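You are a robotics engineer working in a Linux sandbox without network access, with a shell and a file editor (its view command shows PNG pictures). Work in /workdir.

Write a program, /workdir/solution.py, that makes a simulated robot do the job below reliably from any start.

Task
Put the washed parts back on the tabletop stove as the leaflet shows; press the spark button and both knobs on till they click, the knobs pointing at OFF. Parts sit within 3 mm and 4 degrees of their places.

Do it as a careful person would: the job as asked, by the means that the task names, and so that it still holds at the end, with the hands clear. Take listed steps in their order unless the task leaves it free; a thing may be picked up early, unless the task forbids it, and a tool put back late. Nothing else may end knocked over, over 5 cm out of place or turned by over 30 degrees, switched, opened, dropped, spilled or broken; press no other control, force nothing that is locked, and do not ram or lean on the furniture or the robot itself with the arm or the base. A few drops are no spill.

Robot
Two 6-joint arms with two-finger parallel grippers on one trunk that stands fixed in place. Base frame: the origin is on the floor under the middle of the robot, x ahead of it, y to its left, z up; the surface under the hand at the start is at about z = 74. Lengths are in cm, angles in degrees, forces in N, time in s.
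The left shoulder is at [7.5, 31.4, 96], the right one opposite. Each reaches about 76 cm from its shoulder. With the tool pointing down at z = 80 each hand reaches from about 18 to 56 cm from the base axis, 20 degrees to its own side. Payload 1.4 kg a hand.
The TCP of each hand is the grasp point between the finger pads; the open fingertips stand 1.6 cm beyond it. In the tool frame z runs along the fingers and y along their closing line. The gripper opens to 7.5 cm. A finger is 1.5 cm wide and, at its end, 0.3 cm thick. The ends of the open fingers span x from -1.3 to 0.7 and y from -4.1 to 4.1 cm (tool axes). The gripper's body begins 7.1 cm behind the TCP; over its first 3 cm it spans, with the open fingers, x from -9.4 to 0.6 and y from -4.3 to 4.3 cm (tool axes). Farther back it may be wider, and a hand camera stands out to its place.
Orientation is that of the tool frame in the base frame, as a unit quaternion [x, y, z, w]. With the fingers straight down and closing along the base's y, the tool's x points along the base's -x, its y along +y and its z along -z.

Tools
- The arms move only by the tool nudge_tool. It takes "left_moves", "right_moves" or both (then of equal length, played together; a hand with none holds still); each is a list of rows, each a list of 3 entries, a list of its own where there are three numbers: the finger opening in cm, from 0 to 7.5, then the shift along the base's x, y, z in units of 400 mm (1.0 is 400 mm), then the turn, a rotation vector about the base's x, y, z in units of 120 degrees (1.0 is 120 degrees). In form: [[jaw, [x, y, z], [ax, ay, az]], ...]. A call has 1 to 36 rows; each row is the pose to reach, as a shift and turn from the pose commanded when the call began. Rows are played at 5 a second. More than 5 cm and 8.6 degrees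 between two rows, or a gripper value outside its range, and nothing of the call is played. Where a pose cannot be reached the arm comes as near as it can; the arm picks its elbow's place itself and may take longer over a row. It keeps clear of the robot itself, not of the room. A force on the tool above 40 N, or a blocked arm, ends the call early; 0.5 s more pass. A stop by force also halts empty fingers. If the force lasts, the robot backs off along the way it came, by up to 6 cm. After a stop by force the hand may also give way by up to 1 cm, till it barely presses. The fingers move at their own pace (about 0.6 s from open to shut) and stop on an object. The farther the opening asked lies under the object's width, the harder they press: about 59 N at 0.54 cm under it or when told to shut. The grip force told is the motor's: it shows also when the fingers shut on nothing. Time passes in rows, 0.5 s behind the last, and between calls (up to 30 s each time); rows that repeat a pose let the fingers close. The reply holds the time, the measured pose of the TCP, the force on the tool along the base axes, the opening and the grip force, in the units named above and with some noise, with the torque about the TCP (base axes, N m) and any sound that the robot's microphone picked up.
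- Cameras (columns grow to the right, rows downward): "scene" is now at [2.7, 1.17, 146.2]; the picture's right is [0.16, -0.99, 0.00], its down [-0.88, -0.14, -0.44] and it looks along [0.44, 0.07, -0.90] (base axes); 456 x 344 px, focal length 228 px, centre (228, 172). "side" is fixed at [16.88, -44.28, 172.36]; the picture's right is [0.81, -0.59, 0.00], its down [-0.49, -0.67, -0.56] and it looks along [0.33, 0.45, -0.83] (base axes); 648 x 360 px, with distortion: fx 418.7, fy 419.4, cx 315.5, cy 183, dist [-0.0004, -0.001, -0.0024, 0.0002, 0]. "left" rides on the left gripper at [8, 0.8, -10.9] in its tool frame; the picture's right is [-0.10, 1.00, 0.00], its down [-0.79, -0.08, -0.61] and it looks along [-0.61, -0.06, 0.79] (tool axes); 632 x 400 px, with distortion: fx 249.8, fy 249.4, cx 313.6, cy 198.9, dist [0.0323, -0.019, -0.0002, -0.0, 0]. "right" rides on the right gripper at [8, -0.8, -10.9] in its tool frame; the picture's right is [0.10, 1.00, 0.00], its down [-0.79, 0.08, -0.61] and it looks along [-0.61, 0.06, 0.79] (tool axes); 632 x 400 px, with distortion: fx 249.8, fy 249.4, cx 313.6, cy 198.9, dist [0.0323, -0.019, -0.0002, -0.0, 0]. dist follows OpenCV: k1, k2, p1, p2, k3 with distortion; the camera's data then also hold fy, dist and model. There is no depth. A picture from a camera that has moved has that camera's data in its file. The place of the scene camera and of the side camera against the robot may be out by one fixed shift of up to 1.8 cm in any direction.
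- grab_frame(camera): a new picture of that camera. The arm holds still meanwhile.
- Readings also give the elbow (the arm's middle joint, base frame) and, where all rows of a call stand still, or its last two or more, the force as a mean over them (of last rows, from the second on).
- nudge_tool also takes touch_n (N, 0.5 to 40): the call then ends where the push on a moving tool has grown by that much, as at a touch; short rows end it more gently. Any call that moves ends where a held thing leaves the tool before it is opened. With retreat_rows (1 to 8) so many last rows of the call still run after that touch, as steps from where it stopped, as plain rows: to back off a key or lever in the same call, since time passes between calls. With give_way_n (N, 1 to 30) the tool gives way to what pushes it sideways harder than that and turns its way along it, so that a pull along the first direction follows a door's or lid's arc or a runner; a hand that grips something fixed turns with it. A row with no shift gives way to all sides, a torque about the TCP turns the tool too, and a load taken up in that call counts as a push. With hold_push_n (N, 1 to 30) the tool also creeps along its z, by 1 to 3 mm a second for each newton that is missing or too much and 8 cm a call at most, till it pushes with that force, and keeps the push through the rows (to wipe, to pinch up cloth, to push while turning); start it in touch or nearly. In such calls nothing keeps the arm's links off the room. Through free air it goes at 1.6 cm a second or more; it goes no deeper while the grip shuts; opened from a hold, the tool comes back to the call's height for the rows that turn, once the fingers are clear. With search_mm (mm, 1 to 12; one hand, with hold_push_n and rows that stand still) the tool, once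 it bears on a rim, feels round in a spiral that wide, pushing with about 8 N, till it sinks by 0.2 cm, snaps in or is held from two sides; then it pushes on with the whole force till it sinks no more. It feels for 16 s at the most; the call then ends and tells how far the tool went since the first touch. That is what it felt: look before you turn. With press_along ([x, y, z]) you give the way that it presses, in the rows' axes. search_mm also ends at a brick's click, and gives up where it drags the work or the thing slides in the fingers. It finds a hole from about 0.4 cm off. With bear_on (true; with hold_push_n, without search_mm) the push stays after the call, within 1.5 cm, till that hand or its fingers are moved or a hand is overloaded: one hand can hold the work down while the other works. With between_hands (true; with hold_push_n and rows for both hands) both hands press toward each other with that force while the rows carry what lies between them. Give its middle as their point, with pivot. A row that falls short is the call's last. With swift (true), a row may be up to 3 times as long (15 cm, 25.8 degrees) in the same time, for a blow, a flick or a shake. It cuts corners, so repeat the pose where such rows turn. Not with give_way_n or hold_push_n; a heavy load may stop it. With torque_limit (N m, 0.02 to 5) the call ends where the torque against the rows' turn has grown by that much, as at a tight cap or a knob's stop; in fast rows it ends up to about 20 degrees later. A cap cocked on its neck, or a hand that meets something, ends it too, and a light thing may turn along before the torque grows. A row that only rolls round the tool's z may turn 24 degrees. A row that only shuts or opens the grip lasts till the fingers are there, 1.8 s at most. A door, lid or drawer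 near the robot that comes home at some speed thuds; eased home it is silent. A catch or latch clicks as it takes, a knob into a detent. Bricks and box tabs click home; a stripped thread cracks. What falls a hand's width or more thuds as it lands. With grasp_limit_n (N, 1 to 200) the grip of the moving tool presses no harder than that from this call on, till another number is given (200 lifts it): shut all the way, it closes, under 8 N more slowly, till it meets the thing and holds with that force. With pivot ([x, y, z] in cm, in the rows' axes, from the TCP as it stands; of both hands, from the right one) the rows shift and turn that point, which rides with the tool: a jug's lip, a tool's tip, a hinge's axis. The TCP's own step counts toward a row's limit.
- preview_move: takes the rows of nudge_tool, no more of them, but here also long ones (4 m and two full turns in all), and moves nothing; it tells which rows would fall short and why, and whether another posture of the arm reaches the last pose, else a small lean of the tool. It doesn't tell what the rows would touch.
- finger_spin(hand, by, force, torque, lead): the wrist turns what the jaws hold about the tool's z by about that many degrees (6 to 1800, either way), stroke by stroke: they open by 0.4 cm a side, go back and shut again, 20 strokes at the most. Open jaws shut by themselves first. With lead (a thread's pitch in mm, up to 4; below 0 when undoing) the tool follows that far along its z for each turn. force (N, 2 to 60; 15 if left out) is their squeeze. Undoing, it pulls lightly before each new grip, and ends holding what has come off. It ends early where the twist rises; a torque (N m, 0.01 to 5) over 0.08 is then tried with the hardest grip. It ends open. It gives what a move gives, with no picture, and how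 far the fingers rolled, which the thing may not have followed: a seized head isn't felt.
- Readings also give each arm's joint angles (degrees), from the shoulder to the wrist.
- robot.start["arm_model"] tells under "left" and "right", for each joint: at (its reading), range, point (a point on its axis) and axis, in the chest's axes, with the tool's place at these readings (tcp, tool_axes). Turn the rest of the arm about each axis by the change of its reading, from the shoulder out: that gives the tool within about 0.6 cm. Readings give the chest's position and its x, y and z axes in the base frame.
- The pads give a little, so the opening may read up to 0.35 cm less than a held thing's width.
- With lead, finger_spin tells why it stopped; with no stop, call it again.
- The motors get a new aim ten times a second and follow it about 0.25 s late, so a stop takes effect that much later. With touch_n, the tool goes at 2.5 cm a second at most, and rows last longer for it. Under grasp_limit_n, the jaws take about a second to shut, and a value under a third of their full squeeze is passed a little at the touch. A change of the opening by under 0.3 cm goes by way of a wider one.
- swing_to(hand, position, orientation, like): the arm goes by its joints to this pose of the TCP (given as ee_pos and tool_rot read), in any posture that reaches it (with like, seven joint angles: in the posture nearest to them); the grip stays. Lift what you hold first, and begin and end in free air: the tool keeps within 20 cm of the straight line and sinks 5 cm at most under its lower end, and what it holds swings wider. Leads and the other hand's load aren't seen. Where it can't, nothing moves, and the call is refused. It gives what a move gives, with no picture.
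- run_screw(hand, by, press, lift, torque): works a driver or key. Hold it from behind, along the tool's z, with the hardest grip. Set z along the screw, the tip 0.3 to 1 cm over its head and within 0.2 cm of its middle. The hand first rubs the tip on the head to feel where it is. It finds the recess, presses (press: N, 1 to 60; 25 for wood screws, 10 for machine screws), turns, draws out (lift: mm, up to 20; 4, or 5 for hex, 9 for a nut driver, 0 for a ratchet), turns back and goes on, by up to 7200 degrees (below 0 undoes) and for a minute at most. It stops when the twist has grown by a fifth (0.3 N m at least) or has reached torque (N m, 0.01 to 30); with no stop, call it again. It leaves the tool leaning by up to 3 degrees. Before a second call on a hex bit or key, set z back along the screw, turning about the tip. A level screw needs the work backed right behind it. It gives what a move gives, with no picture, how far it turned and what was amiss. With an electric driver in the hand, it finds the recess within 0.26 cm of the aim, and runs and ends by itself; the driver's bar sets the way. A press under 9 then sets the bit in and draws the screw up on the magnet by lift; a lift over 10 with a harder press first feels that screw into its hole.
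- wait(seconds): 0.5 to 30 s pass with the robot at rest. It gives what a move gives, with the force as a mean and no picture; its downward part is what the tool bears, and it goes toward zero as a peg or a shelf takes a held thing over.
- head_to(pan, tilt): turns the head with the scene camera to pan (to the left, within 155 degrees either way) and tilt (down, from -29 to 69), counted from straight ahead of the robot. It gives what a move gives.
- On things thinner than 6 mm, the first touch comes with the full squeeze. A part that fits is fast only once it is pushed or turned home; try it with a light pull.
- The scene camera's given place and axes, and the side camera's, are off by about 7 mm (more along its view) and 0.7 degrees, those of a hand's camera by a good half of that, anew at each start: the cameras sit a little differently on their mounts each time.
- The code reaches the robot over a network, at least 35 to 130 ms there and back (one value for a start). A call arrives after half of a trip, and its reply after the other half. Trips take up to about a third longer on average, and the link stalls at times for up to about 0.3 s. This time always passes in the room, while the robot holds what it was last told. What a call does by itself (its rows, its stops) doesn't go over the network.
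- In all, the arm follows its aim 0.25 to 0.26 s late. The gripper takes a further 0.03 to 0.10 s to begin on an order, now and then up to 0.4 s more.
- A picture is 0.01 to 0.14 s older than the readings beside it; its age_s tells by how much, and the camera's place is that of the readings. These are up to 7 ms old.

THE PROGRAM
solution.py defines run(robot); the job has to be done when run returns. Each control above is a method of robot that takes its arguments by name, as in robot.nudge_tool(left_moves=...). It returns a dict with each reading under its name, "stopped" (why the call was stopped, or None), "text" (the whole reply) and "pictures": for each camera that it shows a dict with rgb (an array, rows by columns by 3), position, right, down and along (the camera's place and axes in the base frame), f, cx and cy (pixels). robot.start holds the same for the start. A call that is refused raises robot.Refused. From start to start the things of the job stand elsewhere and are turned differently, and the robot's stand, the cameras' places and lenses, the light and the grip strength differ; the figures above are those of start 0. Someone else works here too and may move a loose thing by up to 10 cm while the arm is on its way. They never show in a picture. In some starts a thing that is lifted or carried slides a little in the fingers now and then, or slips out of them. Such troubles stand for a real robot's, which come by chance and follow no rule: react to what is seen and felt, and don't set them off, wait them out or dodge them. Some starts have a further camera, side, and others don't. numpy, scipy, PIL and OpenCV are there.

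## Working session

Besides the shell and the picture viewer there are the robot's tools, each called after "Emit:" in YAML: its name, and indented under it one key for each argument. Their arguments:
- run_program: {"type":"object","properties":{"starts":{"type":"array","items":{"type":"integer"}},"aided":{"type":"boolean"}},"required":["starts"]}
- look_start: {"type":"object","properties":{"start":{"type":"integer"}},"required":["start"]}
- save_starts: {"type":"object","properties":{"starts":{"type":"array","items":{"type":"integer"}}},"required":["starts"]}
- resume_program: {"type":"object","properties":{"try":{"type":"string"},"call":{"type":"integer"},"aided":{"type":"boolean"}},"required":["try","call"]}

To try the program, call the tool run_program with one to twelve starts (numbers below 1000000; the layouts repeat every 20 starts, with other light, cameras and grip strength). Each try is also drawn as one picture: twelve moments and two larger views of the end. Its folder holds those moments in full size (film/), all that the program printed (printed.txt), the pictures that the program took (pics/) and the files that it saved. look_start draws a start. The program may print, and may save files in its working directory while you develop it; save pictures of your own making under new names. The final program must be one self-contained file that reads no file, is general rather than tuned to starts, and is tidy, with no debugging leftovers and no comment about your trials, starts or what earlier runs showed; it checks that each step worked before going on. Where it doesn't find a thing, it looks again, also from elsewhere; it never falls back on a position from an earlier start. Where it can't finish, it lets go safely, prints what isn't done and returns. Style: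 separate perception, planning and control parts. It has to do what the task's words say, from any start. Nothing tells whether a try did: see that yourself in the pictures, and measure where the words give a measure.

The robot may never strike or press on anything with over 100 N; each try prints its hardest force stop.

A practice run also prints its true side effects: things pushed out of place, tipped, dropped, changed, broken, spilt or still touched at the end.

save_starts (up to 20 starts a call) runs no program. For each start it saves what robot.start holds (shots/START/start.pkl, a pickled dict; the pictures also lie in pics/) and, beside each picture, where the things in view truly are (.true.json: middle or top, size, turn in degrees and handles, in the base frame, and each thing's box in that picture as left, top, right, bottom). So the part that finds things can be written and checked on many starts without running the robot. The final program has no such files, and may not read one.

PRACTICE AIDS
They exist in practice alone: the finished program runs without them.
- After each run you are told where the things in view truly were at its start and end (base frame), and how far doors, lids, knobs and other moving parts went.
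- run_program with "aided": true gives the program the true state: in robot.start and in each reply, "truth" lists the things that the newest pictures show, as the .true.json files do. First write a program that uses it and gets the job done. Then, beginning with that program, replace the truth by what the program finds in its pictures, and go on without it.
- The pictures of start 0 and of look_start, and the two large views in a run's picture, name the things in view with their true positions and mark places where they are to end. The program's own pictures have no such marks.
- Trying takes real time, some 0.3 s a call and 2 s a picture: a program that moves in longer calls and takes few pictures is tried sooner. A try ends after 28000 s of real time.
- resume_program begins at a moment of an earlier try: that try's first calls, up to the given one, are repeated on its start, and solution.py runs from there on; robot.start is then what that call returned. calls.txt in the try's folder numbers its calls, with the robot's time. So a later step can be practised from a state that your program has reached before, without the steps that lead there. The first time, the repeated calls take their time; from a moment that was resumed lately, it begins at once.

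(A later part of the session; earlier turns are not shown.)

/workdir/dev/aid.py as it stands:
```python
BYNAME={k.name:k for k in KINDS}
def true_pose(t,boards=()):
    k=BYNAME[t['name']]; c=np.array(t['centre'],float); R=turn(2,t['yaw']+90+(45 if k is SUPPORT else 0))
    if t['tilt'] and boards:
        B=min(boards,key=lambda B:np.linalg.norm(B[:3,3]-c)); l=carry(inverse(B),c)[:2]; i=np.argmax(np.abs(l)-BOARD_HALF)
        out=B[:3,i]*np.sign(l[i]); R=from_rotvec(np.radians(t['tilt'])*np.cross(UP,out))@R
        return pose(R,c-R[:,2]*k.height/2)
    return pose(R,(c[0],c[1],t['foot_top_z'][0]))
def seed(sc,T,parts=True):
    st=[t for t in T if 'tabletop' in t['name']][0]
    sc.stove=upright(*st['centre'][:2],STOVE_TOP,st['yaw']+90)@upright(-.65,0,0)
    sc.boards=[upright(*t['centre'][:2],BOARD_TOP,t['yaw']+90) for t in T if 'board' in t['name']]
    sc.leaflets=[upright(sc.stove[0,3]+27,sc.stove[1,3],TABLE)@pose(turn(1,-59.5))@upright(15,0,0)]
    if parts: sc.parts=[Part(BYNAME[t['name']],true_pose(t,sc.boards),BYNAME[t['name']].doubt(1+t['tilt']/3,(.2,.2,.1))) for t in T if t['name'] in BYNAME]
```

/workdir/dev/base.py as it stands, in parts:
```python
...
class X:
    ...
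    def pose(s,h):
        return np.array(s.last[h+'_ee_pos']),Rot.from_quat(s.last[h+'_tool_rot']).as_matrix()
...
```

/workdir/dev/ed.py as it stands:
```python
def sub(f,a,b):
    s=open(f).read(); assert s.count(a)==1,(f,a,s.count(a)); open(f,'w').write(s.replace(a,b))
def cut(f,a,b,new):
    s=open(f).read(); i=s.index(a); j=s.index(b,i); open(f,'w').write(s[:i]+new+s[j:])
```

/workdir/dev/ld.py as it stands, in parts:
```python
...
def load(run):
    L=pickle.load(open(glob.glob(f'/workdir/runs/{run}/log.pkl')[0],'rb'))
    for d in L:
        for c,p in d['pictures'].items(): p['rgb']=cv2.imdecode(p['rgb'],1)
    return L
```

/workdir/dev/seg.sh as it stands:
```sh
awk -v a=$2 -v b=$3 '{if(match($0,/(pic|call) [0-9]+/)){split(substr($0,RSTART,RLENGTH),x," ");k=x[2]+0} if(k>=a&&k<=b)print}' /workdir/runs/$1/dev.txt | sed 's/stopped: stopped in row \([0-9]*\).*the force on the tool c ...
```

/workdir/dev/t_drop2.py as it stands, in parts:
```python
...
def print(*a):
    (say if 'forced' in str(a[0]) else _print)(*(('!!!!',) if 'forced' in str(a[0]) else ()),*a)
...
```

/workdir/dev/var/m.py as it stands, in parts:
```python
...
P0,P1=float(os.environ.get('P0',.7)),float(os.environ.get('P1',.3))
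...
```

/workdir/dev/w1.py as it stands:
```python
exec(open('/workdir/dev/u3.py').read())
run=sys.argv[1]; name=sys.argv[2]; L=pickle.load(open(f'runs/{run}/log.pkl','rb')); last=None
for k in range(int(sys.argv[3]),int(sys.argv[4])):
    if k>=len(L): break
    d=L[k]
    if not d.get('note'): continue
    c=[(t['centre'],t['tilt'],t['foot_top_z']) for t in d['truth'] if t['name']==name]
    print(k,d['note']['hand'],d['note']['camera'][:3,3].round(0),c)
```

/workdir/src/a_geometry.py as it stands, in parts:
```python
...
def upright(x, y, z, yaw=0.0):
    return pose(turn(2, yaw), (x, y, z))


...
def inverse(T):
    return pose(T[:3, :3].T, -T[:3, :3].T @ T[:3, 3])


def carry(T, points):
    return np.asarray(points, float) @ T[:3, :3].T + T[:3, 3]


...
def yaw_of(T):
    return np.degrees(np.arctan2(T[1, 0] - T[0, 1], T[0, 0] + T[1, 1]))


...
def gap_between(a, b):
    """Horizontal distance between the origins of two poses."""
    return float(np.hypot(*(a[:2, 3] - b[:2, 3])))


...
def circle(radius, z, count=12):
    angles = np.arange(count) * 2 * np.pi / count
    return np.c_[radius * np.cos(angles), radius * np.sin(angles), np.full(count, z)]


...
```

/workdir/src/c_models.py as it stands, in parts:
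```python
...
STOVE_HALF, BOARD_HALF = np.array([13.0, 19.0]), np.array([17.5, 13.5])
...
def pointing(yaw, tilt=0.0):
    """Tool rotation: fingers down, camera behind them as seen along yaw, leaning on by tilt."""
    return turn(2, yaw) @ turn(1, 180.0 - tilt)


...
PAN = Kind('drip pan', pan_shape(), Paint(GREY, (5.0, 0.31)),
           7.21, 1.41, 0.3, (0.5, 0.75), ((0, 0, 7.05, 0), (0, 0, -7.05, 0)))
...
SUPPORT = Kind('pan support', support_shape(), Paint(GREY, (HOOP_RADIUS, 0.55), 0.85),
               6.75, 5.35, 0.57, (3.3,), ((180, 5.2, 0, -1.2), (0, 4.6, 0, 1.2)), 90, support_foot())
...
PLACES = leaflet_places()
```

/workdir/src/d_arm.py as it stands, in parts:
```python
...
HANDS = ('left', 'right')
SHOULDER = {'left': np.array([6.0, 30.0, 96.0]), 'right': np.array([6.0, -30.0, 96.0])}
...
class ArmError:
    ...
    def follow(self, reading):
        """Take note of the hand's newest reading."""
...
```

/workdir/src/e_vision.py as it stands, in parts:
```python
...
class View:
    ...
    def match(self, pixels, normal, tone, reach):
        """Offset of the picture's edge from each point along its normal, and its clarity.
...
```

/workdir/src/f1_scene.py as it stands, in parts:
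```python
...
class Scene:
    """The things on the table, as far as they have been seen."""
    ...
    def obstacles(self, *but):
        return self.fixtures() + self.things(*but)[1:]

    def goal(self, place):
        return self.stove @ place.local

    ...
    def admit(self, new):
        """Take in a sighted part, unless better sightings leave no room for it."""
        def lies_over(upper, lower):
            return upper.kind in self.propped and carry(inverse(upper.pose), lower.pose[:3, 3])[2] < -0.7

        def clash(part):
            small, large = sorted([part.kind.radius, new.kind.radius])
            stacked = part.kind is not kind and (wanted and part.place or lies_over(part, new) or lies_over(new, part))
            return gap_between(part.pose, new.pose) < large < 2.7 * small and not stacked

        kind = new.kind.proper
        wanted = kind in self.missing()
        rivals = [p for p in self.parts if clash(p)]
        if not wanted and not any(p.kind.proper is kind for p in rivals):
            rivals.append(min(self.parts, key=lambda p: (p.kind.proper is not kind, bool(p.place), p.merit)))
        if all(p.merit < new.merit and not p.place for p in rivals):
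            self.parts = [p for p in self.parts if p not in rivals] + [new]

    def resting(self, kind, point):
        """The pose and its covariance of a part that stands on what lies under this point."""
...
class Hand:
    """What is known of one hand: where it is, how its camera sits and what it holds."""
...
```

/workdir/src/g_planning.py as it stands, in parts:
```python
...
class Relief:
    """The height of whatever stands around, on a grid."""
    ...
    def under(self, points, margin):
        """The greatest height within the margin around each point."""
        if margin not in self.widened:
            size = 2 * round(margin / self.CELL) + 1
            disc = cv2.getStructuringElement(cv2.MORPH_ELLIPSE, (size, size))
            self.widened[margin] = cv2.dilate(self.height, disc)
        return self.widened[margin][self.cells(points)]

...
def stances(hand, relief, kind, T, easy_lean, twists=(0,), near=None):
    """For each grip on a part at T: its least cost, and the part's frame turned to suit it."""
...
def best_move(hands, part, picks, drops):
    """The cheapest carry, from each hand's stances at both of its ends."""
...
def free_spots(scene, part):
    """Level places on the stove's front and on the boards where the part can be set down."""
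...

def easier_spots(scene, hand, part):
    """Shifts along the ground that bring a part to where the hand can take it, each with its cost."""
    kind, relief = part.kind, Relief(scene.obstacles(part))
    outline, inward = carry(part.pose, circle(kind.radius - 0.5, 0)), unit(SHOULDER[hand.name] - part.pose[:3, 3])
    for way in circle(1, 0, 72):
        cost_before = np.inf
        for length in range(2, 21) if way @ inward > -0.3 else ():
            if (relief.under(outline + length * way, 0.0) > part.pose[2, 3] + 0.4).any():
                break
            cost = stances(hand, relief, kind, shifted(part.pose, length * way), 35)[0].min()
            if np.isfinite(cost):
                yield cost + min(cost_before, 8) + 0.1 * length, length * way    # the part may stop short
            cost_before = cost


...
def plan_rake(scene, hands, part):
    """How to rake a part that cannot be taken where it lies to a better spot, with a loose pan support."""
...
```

```bash
cd /workdir && export OMP_NUM_THREADS=1; python dev/w1.py 032_start14 "spark button" 0 470 | awk '{k=$1; $1="";$2=""; sub(/^ *\[[^]]*\]/,""); if($0!=p && $0!=" []"){print k,$0; p=$0}}' | head -20; grep -n -B1 '!!!!' runs/032_start14/dev.txt | cut -c1-120 | head -20; sh dev/seg.sh 032_start14 425 462; sh dev/seg.sh 032_start8 70 125
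```

```text
11  [([46.1, -25.4, 75.6], 0, [74.6, 76.6])]
367  [([46.6, -26.2, 75.7], 88, [74.2, 77.2])]
461  [([46.9, -26.3, 78.0], 90, [76.5, 79.6])]
464  [([35.9, 8.4, 88.9], 92, [87.3, 90.4])]
467  [([36.8, 7.9, 89.0], 87, [87.5, 90.5])]
469  [([36.8, 7.9, 85.6], 87, [84.0, 87.1])]
46-     trk drip pan 0.88,0.88/1394 [ 0.2 -0.1 -0.0 | 0.56 -0.15  0.08] at 54.98 48.99 76.63 l0.3 y-20.0 TRUE [56.0, 48.
47:!!!! forced drop of drip pan at [54.2 39.6 82.2]; trying again
--
88-   call 73 right {} F [-1.5, -0.1, -0.4] w 0.0 stopped: stopped in row 9 (right hand): the held thing left the tool; 
89:!!!! forced drop of drip pan at [51.2 -8.6 87.2]; trying again
--
135-   call 114 left {} F [-1.4, -0.2, 0.5] w 0.02 stopped: stopped in row 13 (left hand): the held thing left the tool;
136:!!!! the large burner head has slipped from the fingers; trying again
--
331-     admit spark button m1.60 at 46.1 -25.3 74.6 l0 TRUE [46.1, -25.4] y-90.0 t0 z74.6
332:!!!! the small burner cap is not where it was; trying again
--
370-     trk n support 0.94,0.94/1054 [-0.0 -0.0  0.0 | 0.09  0.02  0.07] at 35.14 48.92 76.86 l0.6 y-134.3 TRUE [36.2, 
371:!!!! forced drop of pan support at [42.9 36.1 82.9]; trying again
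--
413-     trk n support 0.96,0.96/1081 [-0.1 -0.4 -0.1 | 0.07  0.03  0.13] at 34.59 -36.62 76.90 l1.0 y151.1 TRUE [34.4, 
414:!!!! forced drop of pan support at [ 42.8 -19.2  85.2]; trying again
--
580-   call 539 right {'hold_push_n': 22, 'press_along': [0, 0, -1]} F [-5.2, 0.4, 19.2] w 1.95 stopped: None heard None
581:!!!! the spark button does not go home; trying again
   call 425 left {'touch_n': 8} F [-0.6, 1.0, -1.2] w 1.1 stopped: None heard snap
pic 426 l 0.81/2725 | tove knob 0.85,0.85/249 [-0.1  0.0 -0.2 |-0.01 -0.00  0.02] at 35.64 17.54 80.60 l0.2 y0.5 TRUE [36.2, 17.5] y-89.0 t1 z80.6 
     misfit 0.03 -0.03 0.3
   jaws 2.98 -> 3.03
pic 430 l 0.84/3045 | tove knob 0.86,0.86/302 [-0.3 -0.1 -0.2 | 0.03 -0.00 -0.03] at 35.64 17.53 80.60 l0.3 y0.6 TRUE [36.2, 17.5] y-89.0 t0 z80.6 
     misfit 0.03 -0.03 0.3
== right stove knob right cost 0.7 lean 5 twist 0 from [ 34.3 -16.7  74.7] direct
pic 433 r 0.81/3193 | tove knob 0.90,0.90/298 [ 0.1  0.3  1.1 |-0.01  0.04 -0.12] at 34.24 -16.71 74.55 l0.3 y109.7 TRUE [34.4, -16.7] y18.0 t0 z74.6 
pic 435 r 0.79/2138 | tove knob 0.89,0.89/331 [-0.1  0.1  0.1 | 0.02  0.07 -0.02] at 34.26 -16.64 74.53 l0.4 y109.7 TRUE [34.4, -16.7] y18.0 t0 z74.6 
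   call 436 right {'touch_n': 10} F [1.3, 0.4, 0.0] w 2.95 
pic 437 r 0.74/1362 | tove knob 0.82,0.82/296 [ 0.1  0.0 -0.2 |-0.01 -0.01  0.01] at 34.24 -16.65 74.54 l0.5 y109.5 TRUE [34.4, -16.7] y18.0 t0 z74.6 
   jaws 0.0 -> 1.12
pic 440 r 0.81/2212 | tove knob 0.82,0.84/236 [ 0.2  1.0  1.1 |-0.06  0.05  0.05] at 34.01 -16.70 76.86 l1.7 y110.6 TRUE [34.2, -16.8] y19.0 t1 z77.0 
pic 442 r 0.83/3181 | tove knob 0.82,0.83/236 [-0.1  0.5  0.1 |-0.04 -0.02  0.05] at 35.97 -1.55 86.28 l0.1 y1.2 TRUE [36.3, -1.6] y-91.0 t1 z86.3 
pic 444 r 0.80/2895 | tove knob 0.83,0.83/236 [ 0.0  0.1  0.0 |-0.02 -0.00  0.02] at 35.81 -1.55 82.56 l0.2 y0.8 TRUE [36.1, -1.6] y-91.0 t1 z82.6 
   call 446 right {'touch_n': 8} F [-0.1, -0.8, -2.8] w 1.12 stopped: None heard snap
pic 447 r 0.80/2835 | tove knob 0.90,0.90/236 [-0.1  0.2  0.0 |-0.01  0.00  0.00] at 35.91 -1.47 80.59 l0.3 y0.8 TRUE [36.2, -1.5] y-91.0 t1 z80.6 
     misfit 0.05 -0.04 0.3
   jaws 2.98 -> 2.99
pic 451 r 0.81/3132 | tove knob 0.91,0.91/300 [ 0.7 -0.1  1.0 | 0.04  0.02 -0.05] at 35.90 -1.46 80.58 l0.7 y1.8 TRUE [36.2, -1.5] y-91.0 t0 z80.6 
     misfit 0.04 -0.05 1.0
== spark button right cost 0.3 lean 10 twist 10 from [ 46.1 -25.3  74.6] direct
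pic 453 r 0.80/1571 | rk button 0.54,0.53/112 [-0.1 -0.0 -0.0 | 0.55 -0.65 -0.03] at 46.66 -25.95 74.60 l0.1 y-0.0 TRUE [46.6, -26.2] y-150.0 t88 z74.2 
pic 455 r 0.76/1078 | rk button 0.54,0.56/128 [ 0.0  0.0  0.0 | 0.17 -0.19 -0.15] at 46.83 -26.14 74.44 l0.1 y-0.0 TRUE [46.6, -26.2] y-150.0 t88 z74.2 
   call 456 right {'touch_n': 10} F [0.0, 0.1, 1.0] w 3.99 
pic 457 r 0.80/671 | rk button 0.59,0.60/136 [ 0.1  0.1  0.0 |-0.00  0.01 -0.11] at 46.83 -26.12 74.33 l0.1 y0.0 TRUE [46.6, -26.2] y-150.0 t88 z74.2 
   jaws 0.0 -> 1.95
pic 461 r 0.80/1050 | rk button 0.38,0.53/68 [ 1.9 -26.5 -0.0 | 1.89  0.00 -0.64] at 48.70 -26.12 75.98 l26.3 y10.0 TRUE [46.9, -26.3] y-170.0 t90 z76.5 
pic 71 l 0.96/1227 | drip pan 0.83,0.82/1234 [ 0.2 -0.1 -0.0 | 0.01  0.02 -0.01] at 43.19 17.36 80.59 l0.2 y-39.4 TRUE [44.0, 17.5] y-178.0 t0 z80.6 
     misfit 0.02 -0.01 0.2
   LOSE drip pan [ 59.9 -35.1  74.5] 4
pic 74 r 0.00/0
     admit drip pan m1.13 at 59.6 -35.1 74.6 l4 TRUE [60.2, -35.0] y-61.0 t4 z73.8
== right drip pan right cost 0.3 lean 4 twist 60 from [ 59.6 -35.1  74.6] direct
pic 76 r 0.93/967 | drip pan 0.75,0.75/1351 [ 0.2 -0.3 -0.0 | 0.24  0.09 -0.10] at 59.85 -35.05 74.53 l3.8 y-0.0 TRUE [60.2, -35.0] y-61.0 t4 z73.8 
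pic 78 r 0.95/681 | drip pan 0.70,0.70/1433 [ 0.1 -0.0 -0.0 |-0.01  0.06 -0.05] at 59.84 -35.00 74.48 l3.8 y-0.0 TRUE [60.2, -35.0] y-61.0 t4 z73.8 
   call 79 right {'touch_n': 10} F [-2.2, -0.1, 1.2] w 2.08 
pic 80 r 0.96/383 | drip pan 0.69,0.69/1459 [ 0.0  0.1 -0.0 |-0.00  0.03 -0.02] at 59.84 -34.97 74.46 l3.9 y-0.0 TRUE [60.2, -35.0] y-61.0 t4 z73.8 
   jaws 0.0 -> 0.21
pic 83 r 0.94/697 | drip pan 0.87,0.87/1437 [ 0.2  0.3 -0.0 |-0.23 -0.28 -0.02] at 59.54 -35.21 76.50 l4.5 y60.0 TRUE [59.9, -35.2] y-64.0 t5 z75.6 
!!!! forced drop of drip pan at [ 57.6 -31.2  81.1]; trying again
   LOSE drip pan [ 59.5 -35.2  76.5] 8
   jaws 2.1 -> 2.07
pic 88 r 0.95/751
     admit drip pan m1.18 at 58.1 -32.4 74.5 l0 TRUE [58.4, -32.4] y-64.0 t0 z74.6
     admit drip pan m1.18 at 58.1 -32.4 74.5 l0 TRUE [58.4, -32.4] y-64.0 t0 z74.6
     admit spark button m1.57 at 40.8 -30.2 74.7 l0 TRUE [41.1, -30.0] y102.0 t0 z74.6
   LOSE drip pan [ 58.1 -32.4  74.5] 4
pic 90 r 0.00/0
     admit drip pan m1.23 at 58.0 -32.5 74.6 l1 TRUE [58.4, -32.4] y-64.0 t0 z74.6
     admit large flame ring m1.47 at 42.8 -39.1 74.7 l1 TRUE [43.0, -38.9] y28.0 t0 z74.6
     admit large burner cap m1.54 at 58.0 -32.5 75.0 l3 TRUE [36.6, 34.2] y-90.0 t0 z74.6
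     admit spark button m1.57 at 40.7 -30.2 74.7 l0 TRUE [41.1, -30.0] y102.0 t0 z74.6
pic 93 l 0.75/1365
pic 95 l 0.91/2044
     admit stove knob m1.48 at 22.9 34.7 74.6 l1 TRUE [24.0, 35.0] y66.0 t0 z74.6
pic 97 l 1.00/42
pic 100 r 0.95/257
pic 102 r 0.84/1147
pic 104 r 0.97/133
pic 107 l 0.96/460
pic 109 l 0.98/40
pic 111 l 0.90/980
pic 113 l 0.81/1242
pic 116 r 0.00/0
pic 118 r 0.98/817
     admit stove knob m1.46 at 37.7 -15.2 74.6 l0 TRUE [38.2, -14.9] y-120.0 t0 z74.6
pic 120 r 0.00/0
pic 122 r 0.00/0
```

```bash
cd /workdir && python - <<'E'
import glob,re,numpy as np,collections
n=collections.Counter(); bad=[]; good=collections.defaultdict(list)
for f in sorted(glob.glob('runs/0[123]*/dev.txt')):
    for l in open(f):
        m=re.match(r'\s+admit (.*) m([\d.]+) at (\S+) (\S+) (\S+) l(\d+) TRUE \[(\S+), (\S+)\]',l)
        if not m: continue
        e=np.hypot(float(m[3])-float(m[7]),float(m[4])-float(m[8])); n[m[1]]+=1
        if e>3.5: bad.append((m[1],float(m[2]),f.split('/')[1],m[3],m[4],m[5]))
        else: good[m[1]].append(float(m[2]))
for k in n:
    b=sorted([x[1:] for x in bad if x[0]==k],reverse=True)
    print(k,n[k],np.percentile(good[k] or [0],[5,25,50,95]).round(2),len(b),[x[:2] for x in b[:6]])
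E
```

```text
small burner head 452 [1.13 1.27 1.35 1.5 ] 2 [(1.02, '013_start29'), (0.89, '029_start2')]
large flame ring 262 [1.08 1.39 1.49 1.57] 1 [(0.81, '017_start48')]
drip pan 636 [0.78 1.09 1.22 1.44] 3 [(1.03, '031_start4'), (1.02, '031_start4'), (0.63, '031_start14')]
pan support 443 [1.19 1.42 1.5  1.61] 0 []
small burner cap 380 [0.97 1.32 1.46 1.55] 66 [(1.33, '032_start14'), (1.31, '031_start14'), (1.31, '017_start54'), (1.29, '010_start34'), (1.28, '021_start74'), (1.28, '017_start44')]
stove knob 596 [1.06 1.33 1.44 1.57] 24 [(1.13, '024_start50'), (1.08, '013_start28'), (1.03, '013_start28'), (0.98, '017_start48'), (0.86, '031_start6'), (0.84, '010_start21')]
spark button 287 [1.41 1.49 1.51 1.58] 0 []
large burner head 269 [1.25 1.31 1.38 1.55] 7 [(1.31, '013_start32'), (1.26, '017_start52'), (1.25, '032_start8'), (1.22, '013_start28'), (1.19, '031_start8'), (1.09, '017_start48')]
small flame ring 216 [1.03 1.46 1.53 1.56] 4 [(0.69, '011_start25'), (0.66, '025_start81'), (0.62, '013_start29'), (0.6, '032_start13')]
large burner cap 396 [0.86 1.04 1.23 1.55] 10 [(1.54, '032_start8'), (1.08, '030_start3'), (1.05, '018_start63'), (1.02, '016_start43'), (0.97, '032_start11'), (0.97, '031_start11')]
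upturned large burner head 15 [0.92 1.2  1.3  1.42] 0 []
upturned small burner head 16 [1.14 1.23 1.36 1.55] 1 [(0.66, '030_start7')]
upturned large flame ring 11 [1.1  1.12 1.21 1.52] 0 []
upturned small flame ring 13 [1.08 1.12 1.47 1.6 ] 0 []
upturned large burner cap 12 [1.08 1.21 1.23 1.53] 0 []
upturned small burner cap 8 [1.22 1.3  1.5  1.63] 0 []
```

```bash
cd /workdir && python - <<'E'
exec(open('dev/ed.py').read())
f='src/f1_scene.py'
sub(f,'''            return gap_between(part.pose, new.pose) < large < 2.7 * small and not stacked
''','''            in_hoop = small < large == SUPPORT.radius
            return gap_between(part.pose, new.pose) < large < 2.7 * small and not (stacked or in_hoop)

        def rank(part):    # a long outline is seldom an illusion, whereas a pan's hole looks much like a disc
            return part.merit + 0.6 * (part.kind in (PAN, SUPPORT))
''')
sub(f,"if all(p.merit < new.merit and not p.place for p in rivals):","if all(rank(p) < rank(new) and not p.place for p in rivals):")
E
cat dev/plan0.py; echo ------; cat dev/u1.py; ls dev; grep -l RAKE runs/0[12]*/dev.txt | tr '\n' ' '
```

```text
exec(open('/workdir/dev/ba.py').read()); exec(open('/workdir/dev/aid.py').read())
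import time,json
for n in map(int,sys.argv[1:] or range(20)):
    s=pickle.load(open(f'shots/{n}/start.pkl','rb')); T=json.load(open(f'shots/{n}/pics/000_scene.true.json'))['things']
    sc=Scene(); seed(sc,T); hands=[Hand(h,s,s['pictures'][h]) for h in HANDS]
    for h in hands: h.error.follow(pose(pointing(0),(25,48 if h.name=='left' else -48,100)))
    print('layout',n,len(sc.parts)); t=time.time(); line=[]
    for place in PLACES:
        ps=[p for p in sc.parts if p.kind is place.kind and not p.place]
        if not ps: line.append(place.name+' MISSING'); continue
        part=min(ps,key=lambda p:gap_between(p.pose,sc.goal(place))); txt=place.name.replace('burner ','').replace('left ','L').replace('right ','R')[:12]+':'
        for k in range(3):
            m=plan_move(sc,hands,part,place)
            if not np.isfinite(m.cost): txt+=' NONE'; part.place=place; part.pose=sc.goal(place); break
            h=m.hand; lean=lambda T:np.degrees(np.arccos(-T[2,2]))
            txt+=' %s%.0f/%.1f'%(h.name[0],lean(m.pick),m.cost)+('t%.0f'%yaw_of(m.turn) if part.kind is KNOB else '')
            try:
                h.width=part.kind.opening
                route(sc,h,raised(m.pick,HOVER)); h.error.follow(h.error.reading_for(m.pick)); h.width=part.kind.width
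                h.part=part; h.hold=inverse(m.grip); e=m.goal@m.grip
                route(sc,h,raised(e,HOVER))
            except Mishap: txt+=' NOROUTE'
            h.error.follow(h.error.reading_for(m.goal@m.grip)); h.part=None; part.pose=m.goal
            if m.place: part.place=place; break
            txt+='>(%.0f,%.0f,%.0f)'%tuple(m.goal[:3,3])
        line.append(txt)
    print('  '+' | '.join(line),'%.1fs'%(time.time()-t),flush=True)
------
exec(open('/workdir/dev/ba.py').read()); exec(open('/workdir/dev/aid.py').read())
import time,json
for n in map(int,sys.argv[1:] or range(20)):
    s=pickle.load(open(f'shots/{n}/start.pkl','rb')); T=json.load(open(f'shots/{n}/pics/000_scene.true.json'))['things']
    sc=Scene(); seed(sc,T); hands=[Hand(h,s,s['pictures'][h]) for h in HANDS]
    for h in hands: h.error.follow(pose(pointing(0),(25,48 if h.name=='left' else -48,100)))
    print('layout',n,len(sc.parts),sc.stove[:2,3].round(1),round(yaw_of(sc.stove)))
    for place in PLACES[:8]:
        ps=[p for p in sc.parts if p.kind is place.kind and not p.place]
        if not ps: continue
        part=min(ps,key=lambda p:gap_between(p.pose,sc.goal(place))); txt=place.name.replace('burner ','')+':'; t=time.time()
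        if part.kind.reverse:
          part.kind=part.kind.reverse
          for k in range(3):
            m=plan_move(sc,hands,part,place)
            if not np.isfinite(m.cost): txt+=' NONE'; break
            h=m.hand; lean=lambda T:np.degrees(np.arccos(-T[2,2]))
            txt+=' %s%.0f/%.1f'%(h.name[0],lean(m.pick),m.cost)
            e=m.goal@m.grip; top=lean_of(m.goal)>90
            try:
                h.width=part.kind.opening
                route(sc,h,raised(m.pick,HOVER)); h.error.follow(h.error.reading_for(m.pick)); h.width=part.kind.width
                h.part=part; h.hold=inverse(m.grip)
                route(sc,h,raised(e,8 if top else HOVER))
            except Mishap: txt+=' NOROUTE'
            h.error.follow(h.error.reading_for(m.goal@m.grip)); h.part=None; part.pose=m.goal
            txt+='>(%.0f,%.0f,%.0f)'%tuple(m.goal[:3,3])
            if top: txt+=' turn %.0f lean %.0f local %s joints %s'%(lean_of(m.goal),lean(e),carry(inverse(sc.stove),e[:3,3]).round(1),Posture(h.name,e).joints.round()); break
          part.kind=part.kind.reverse; print('   ',txt,'%.1fs'%(time.time()-t),flush=True)
        part.place=place; part.pose=sc.goal(place)
FP.pkl
FP2.pkl
aid.py
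ba.py
ba0.py
base.py
bb.py
c1.py
c2.py
c3.py
calls.py
chains
crop.py
cv.py
d1.py
d2.py
d3.py
d4.py
d5.py
d6.py
d7.py
e1.py
e2.py
e3.py
ed.py
el.py
f0.py
f1.py
g1.py
g2.py
h1.py
k1.py
k2.py
k3.py
kobs.pkl
ld.py
lint.py
lu.py
m1.py
mk.sh
mkchains.py
mont.py
mv.py
o1.pkl
o2.pkl
o3.pkl
old
p1.py
p2.py
p3.py
pic.py
plan0.py
pm.py
pm_10.pkl
pr1.py
pr2.py
pr3.py
pr4.py
pr5.py
pr6.py
r1.py
r10.py
r11.py
r12.py
r13.py
r14.py
r2.py
r3.py
r4.py
r5.py
r6.py
r7.py
r8.py
r9.py
rec.py
rp.out
rp.py
s1.py
s2.py
s3.py
s4.py
s44.py
s45.py
s5.py
s6.py
s7.py
seg.sh
sf.py
st.py
st8.py
t1.py
t2.py
t3.py
t4.py
t_dist.py
t_drop.py
t_drop2.py
t_flip.py
t_let.py
u1.py
u2.py
u3.py
u4.py
u5.py
u6.py
u7.py
u8.py
u9.py
var
w1.py
w2.py
w3.py
w4.py
w5.py
w6.py
x1.py
x2.py
runs/021_start110/dev.txt runs/021_start50/dev.txt runs/021_start70/dev.txt runs/021_start90/dev.txt runs/025_start110/dev.txt runs/025_start150/dev.txt runs/025_start50/dev.txt runs/025_start70/dev.txt runs/025_start90/dev.txt runs/026_start130/dev.txt runs/026_start170/dev.txt runs/026_start190/dev.txt runs/026_start210/dev.txt runs/026_start50/dev.txt runs/026_start90/dev.txt 
```

```bash
cd /workdir && python - <<'E'
exec(open('dev/ed.py').read())
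f='src/g_planning.py'
sub(f,'''def easier_spots(''','''def hindrances(scene, hands, part):
    """The loose parts that hang over this one, or without which the fingers would have room at it."""
    def has_room(*but):
        relief = Relief(scene.obstacles(part, *but))
        return any(np.isfinite(stances(hand, relief, kind, part.pose, 35, kind.twists)[0].min()) for hand in hands)

    kind = part.kind
    rim, cramped = carry(part.pose, circle(kind.radius - 0.2, kind.height, 72)), not has_room()
    for other in [p for p in scene.parts if p is not part and not p.place and gap_between(p.pose, part.pose) < 20]:
        hangs_over = (Relief([(other.kind.shape, other.pose)]).under(rim, 0.0) > rim[:, 2] + 0.5).any()
        if hangs_over and other.kind.radius > kind.radius or cramped and has_room(other):
            yield other


def plan_clearing(scene, hands, part):
    """A carry that takes another part out of the way, if there is need for one."""
    for other in hindrances(scene, hands, part):
        kind, relief = other.kind, Relief(scene.obstacles(other))
        picks = [stances(hand, relief, kind, other.pose, 35, kind.twists) for hand in hands]
        spots = [upright(*spot, yaw_of(other.pose)) for spot in free_spots(scene, other)]
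        for spot in sorted(spots, key=lambda spot: abs(gap_between(spot, part.pose) - 20))[:20]:
            move = best_move(hands, other, picks, [stances(hand, relief, kind, spot, 50) for hand in hands])
            if np.isfinite(move.cost):
                return move
    return None


def easier_spots(''')
E
cat > dev/w7.py <<'E'
"""planning when the next part has been pushed close to a neighbour"""
exec(open('/workdir/dev/ba.py').read()); exec(open('/workdir/dev/aid.py').read())
import time,json,collections
rng=np.random.default_rng(1); C=collections.Counter()
for n in map(int,sys.argv[1:] or range(20)):
    s=pickle.load(open(f'shots/{n}/start.pkl','rb')); T=json.load(open(f'shots/{n}/pics/000_scene.true.json'))['things']
    sc=Scene(); seed(sc,T); hands=[Hand(h,s,s['pictures'][h]) for h in HANDS]
    for h in hands: h.error.follow(pose(pointing(0),(25,48 if h.name=='left' else -48,100)))
    for place in PLACES:
        ps=[p for p in sc.parts if p.kind is place.kind and not p.place]
        if not ps: continue
        part=min(ps,key=lambda p:gap_between(p.pose,sc.goal(place))); P0=part.pose
        H=list(hindrances(sc,hands,part))
        if H: print(n,'AS LAID',place.name,[h.kind.name for h in H])
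        for j in range(3):
            for _ in range(200):
                a=rng.uniform(0,6.28); p=P0[:3,3]+rng.uniform(3,10)*np.array([np.cos(a),np.sin(a),0])
                gap=min([np.hypot(*(p-o.pose[:3,3])[:2])-o.kind.radius-part.kind.radius for o in sc.parts if o is not part and not o.place]+[9])
                gs=(np.abs(carry(inverse(sc.stove),p)[:2])-STOVE_HALF).max()-part.kind.radius
                if gap>.5 and gs>.5 and p[0]>20: break
            part.pose=sc.resting(part.kind,p)[0]@upright(0,0,0,rng.uniform(0,360))
            relief=Relief(sc.obstacles(part)); ok=any(np.isfinite(stances(h,relief,part.kind,part.pose,35,part.kind.twists)[0].min()) for h in hands)
            r='ok'
            if not ok:
                m=plan_clearing(sc,hands,part); r='clear' if m else 'none'
                if not m:
                    try: plan_rake(sc,hands,part); r='rake'
                    except Mishap: pass
                print(n,place.name,p.round(0),'gap %.1f stove %.1f far %.0f'%(gap,gs,min(np.hypot(*(p-S)[:2]) for S in SHOULDER.values())),r,m and m.part.kind.name,flush=True)
            C[r]+=1
        part.place=place; part.pose=sc.goal(place)
print(C)
E
export OMP_NUM_THREADS=1; time (timeout 500 python dev/w7.py $(seq 0 9) > /tmp/a.txt &  timeout 500 python dev/w7.py $(seq 10 19) > /tmp/b.txt; wait); cat /tmp/a.txt /tmp/b.txt
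```

```text
3 right small burner head [ 76. -13.  74.] gap 9.0 stove 16.1 far 72 rake None
3 right small burner head [ 75. -13.  74.] gap 9.0 stove 15.2 far 72 rake None
5 right small burner head [69. -7. 75.] gap 9.0 stove 4.7 far 67 rake None
9 right small burner head [ 78. -28.  74.] gap 9.0 stove 18.7 far 72 rake None
Counter({'ok': 386, 'rake': 4})
10 right small burner head [75. -1. 74.] gap 9.0 stove 10.2 far 75 none None
10 right small burner head [69. -8. 74.] gap 9.0 stove 3.3 far 66 rake None
16 left large flame ring [ 67. -11.  74.] gap 6.3 stove 0.6 far 63 none None
Counter({'ok': 387, 'none': 2, 'rake': 1})
real	3m28.695s
user	6m6.046s
sys	0m13.721s
```

```bash
cd /workdir && python - <<'E'
exec(open('dev/ed.py').read())
cut('src/g_planning.py','def hindrances(','def easier_spots(','')
E
cat src/*.py > solution.py; awk 'length>120' solution.py; python dev/lint.py solution.py | head; cp solution.py dev/old/solution_033.py; cp -r src dev/old/src_033; wc -l solution.py
```

```text
unused param at in flanks
unused param thickness in prism
unused param ys in box
unused param zs in box
unused param spacing in gripper_cloud
unused param twists in turns
unused local shorts in grips
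unused local x in grips
unused local y in grips
unused local slide in grips
2365 solution.py
```

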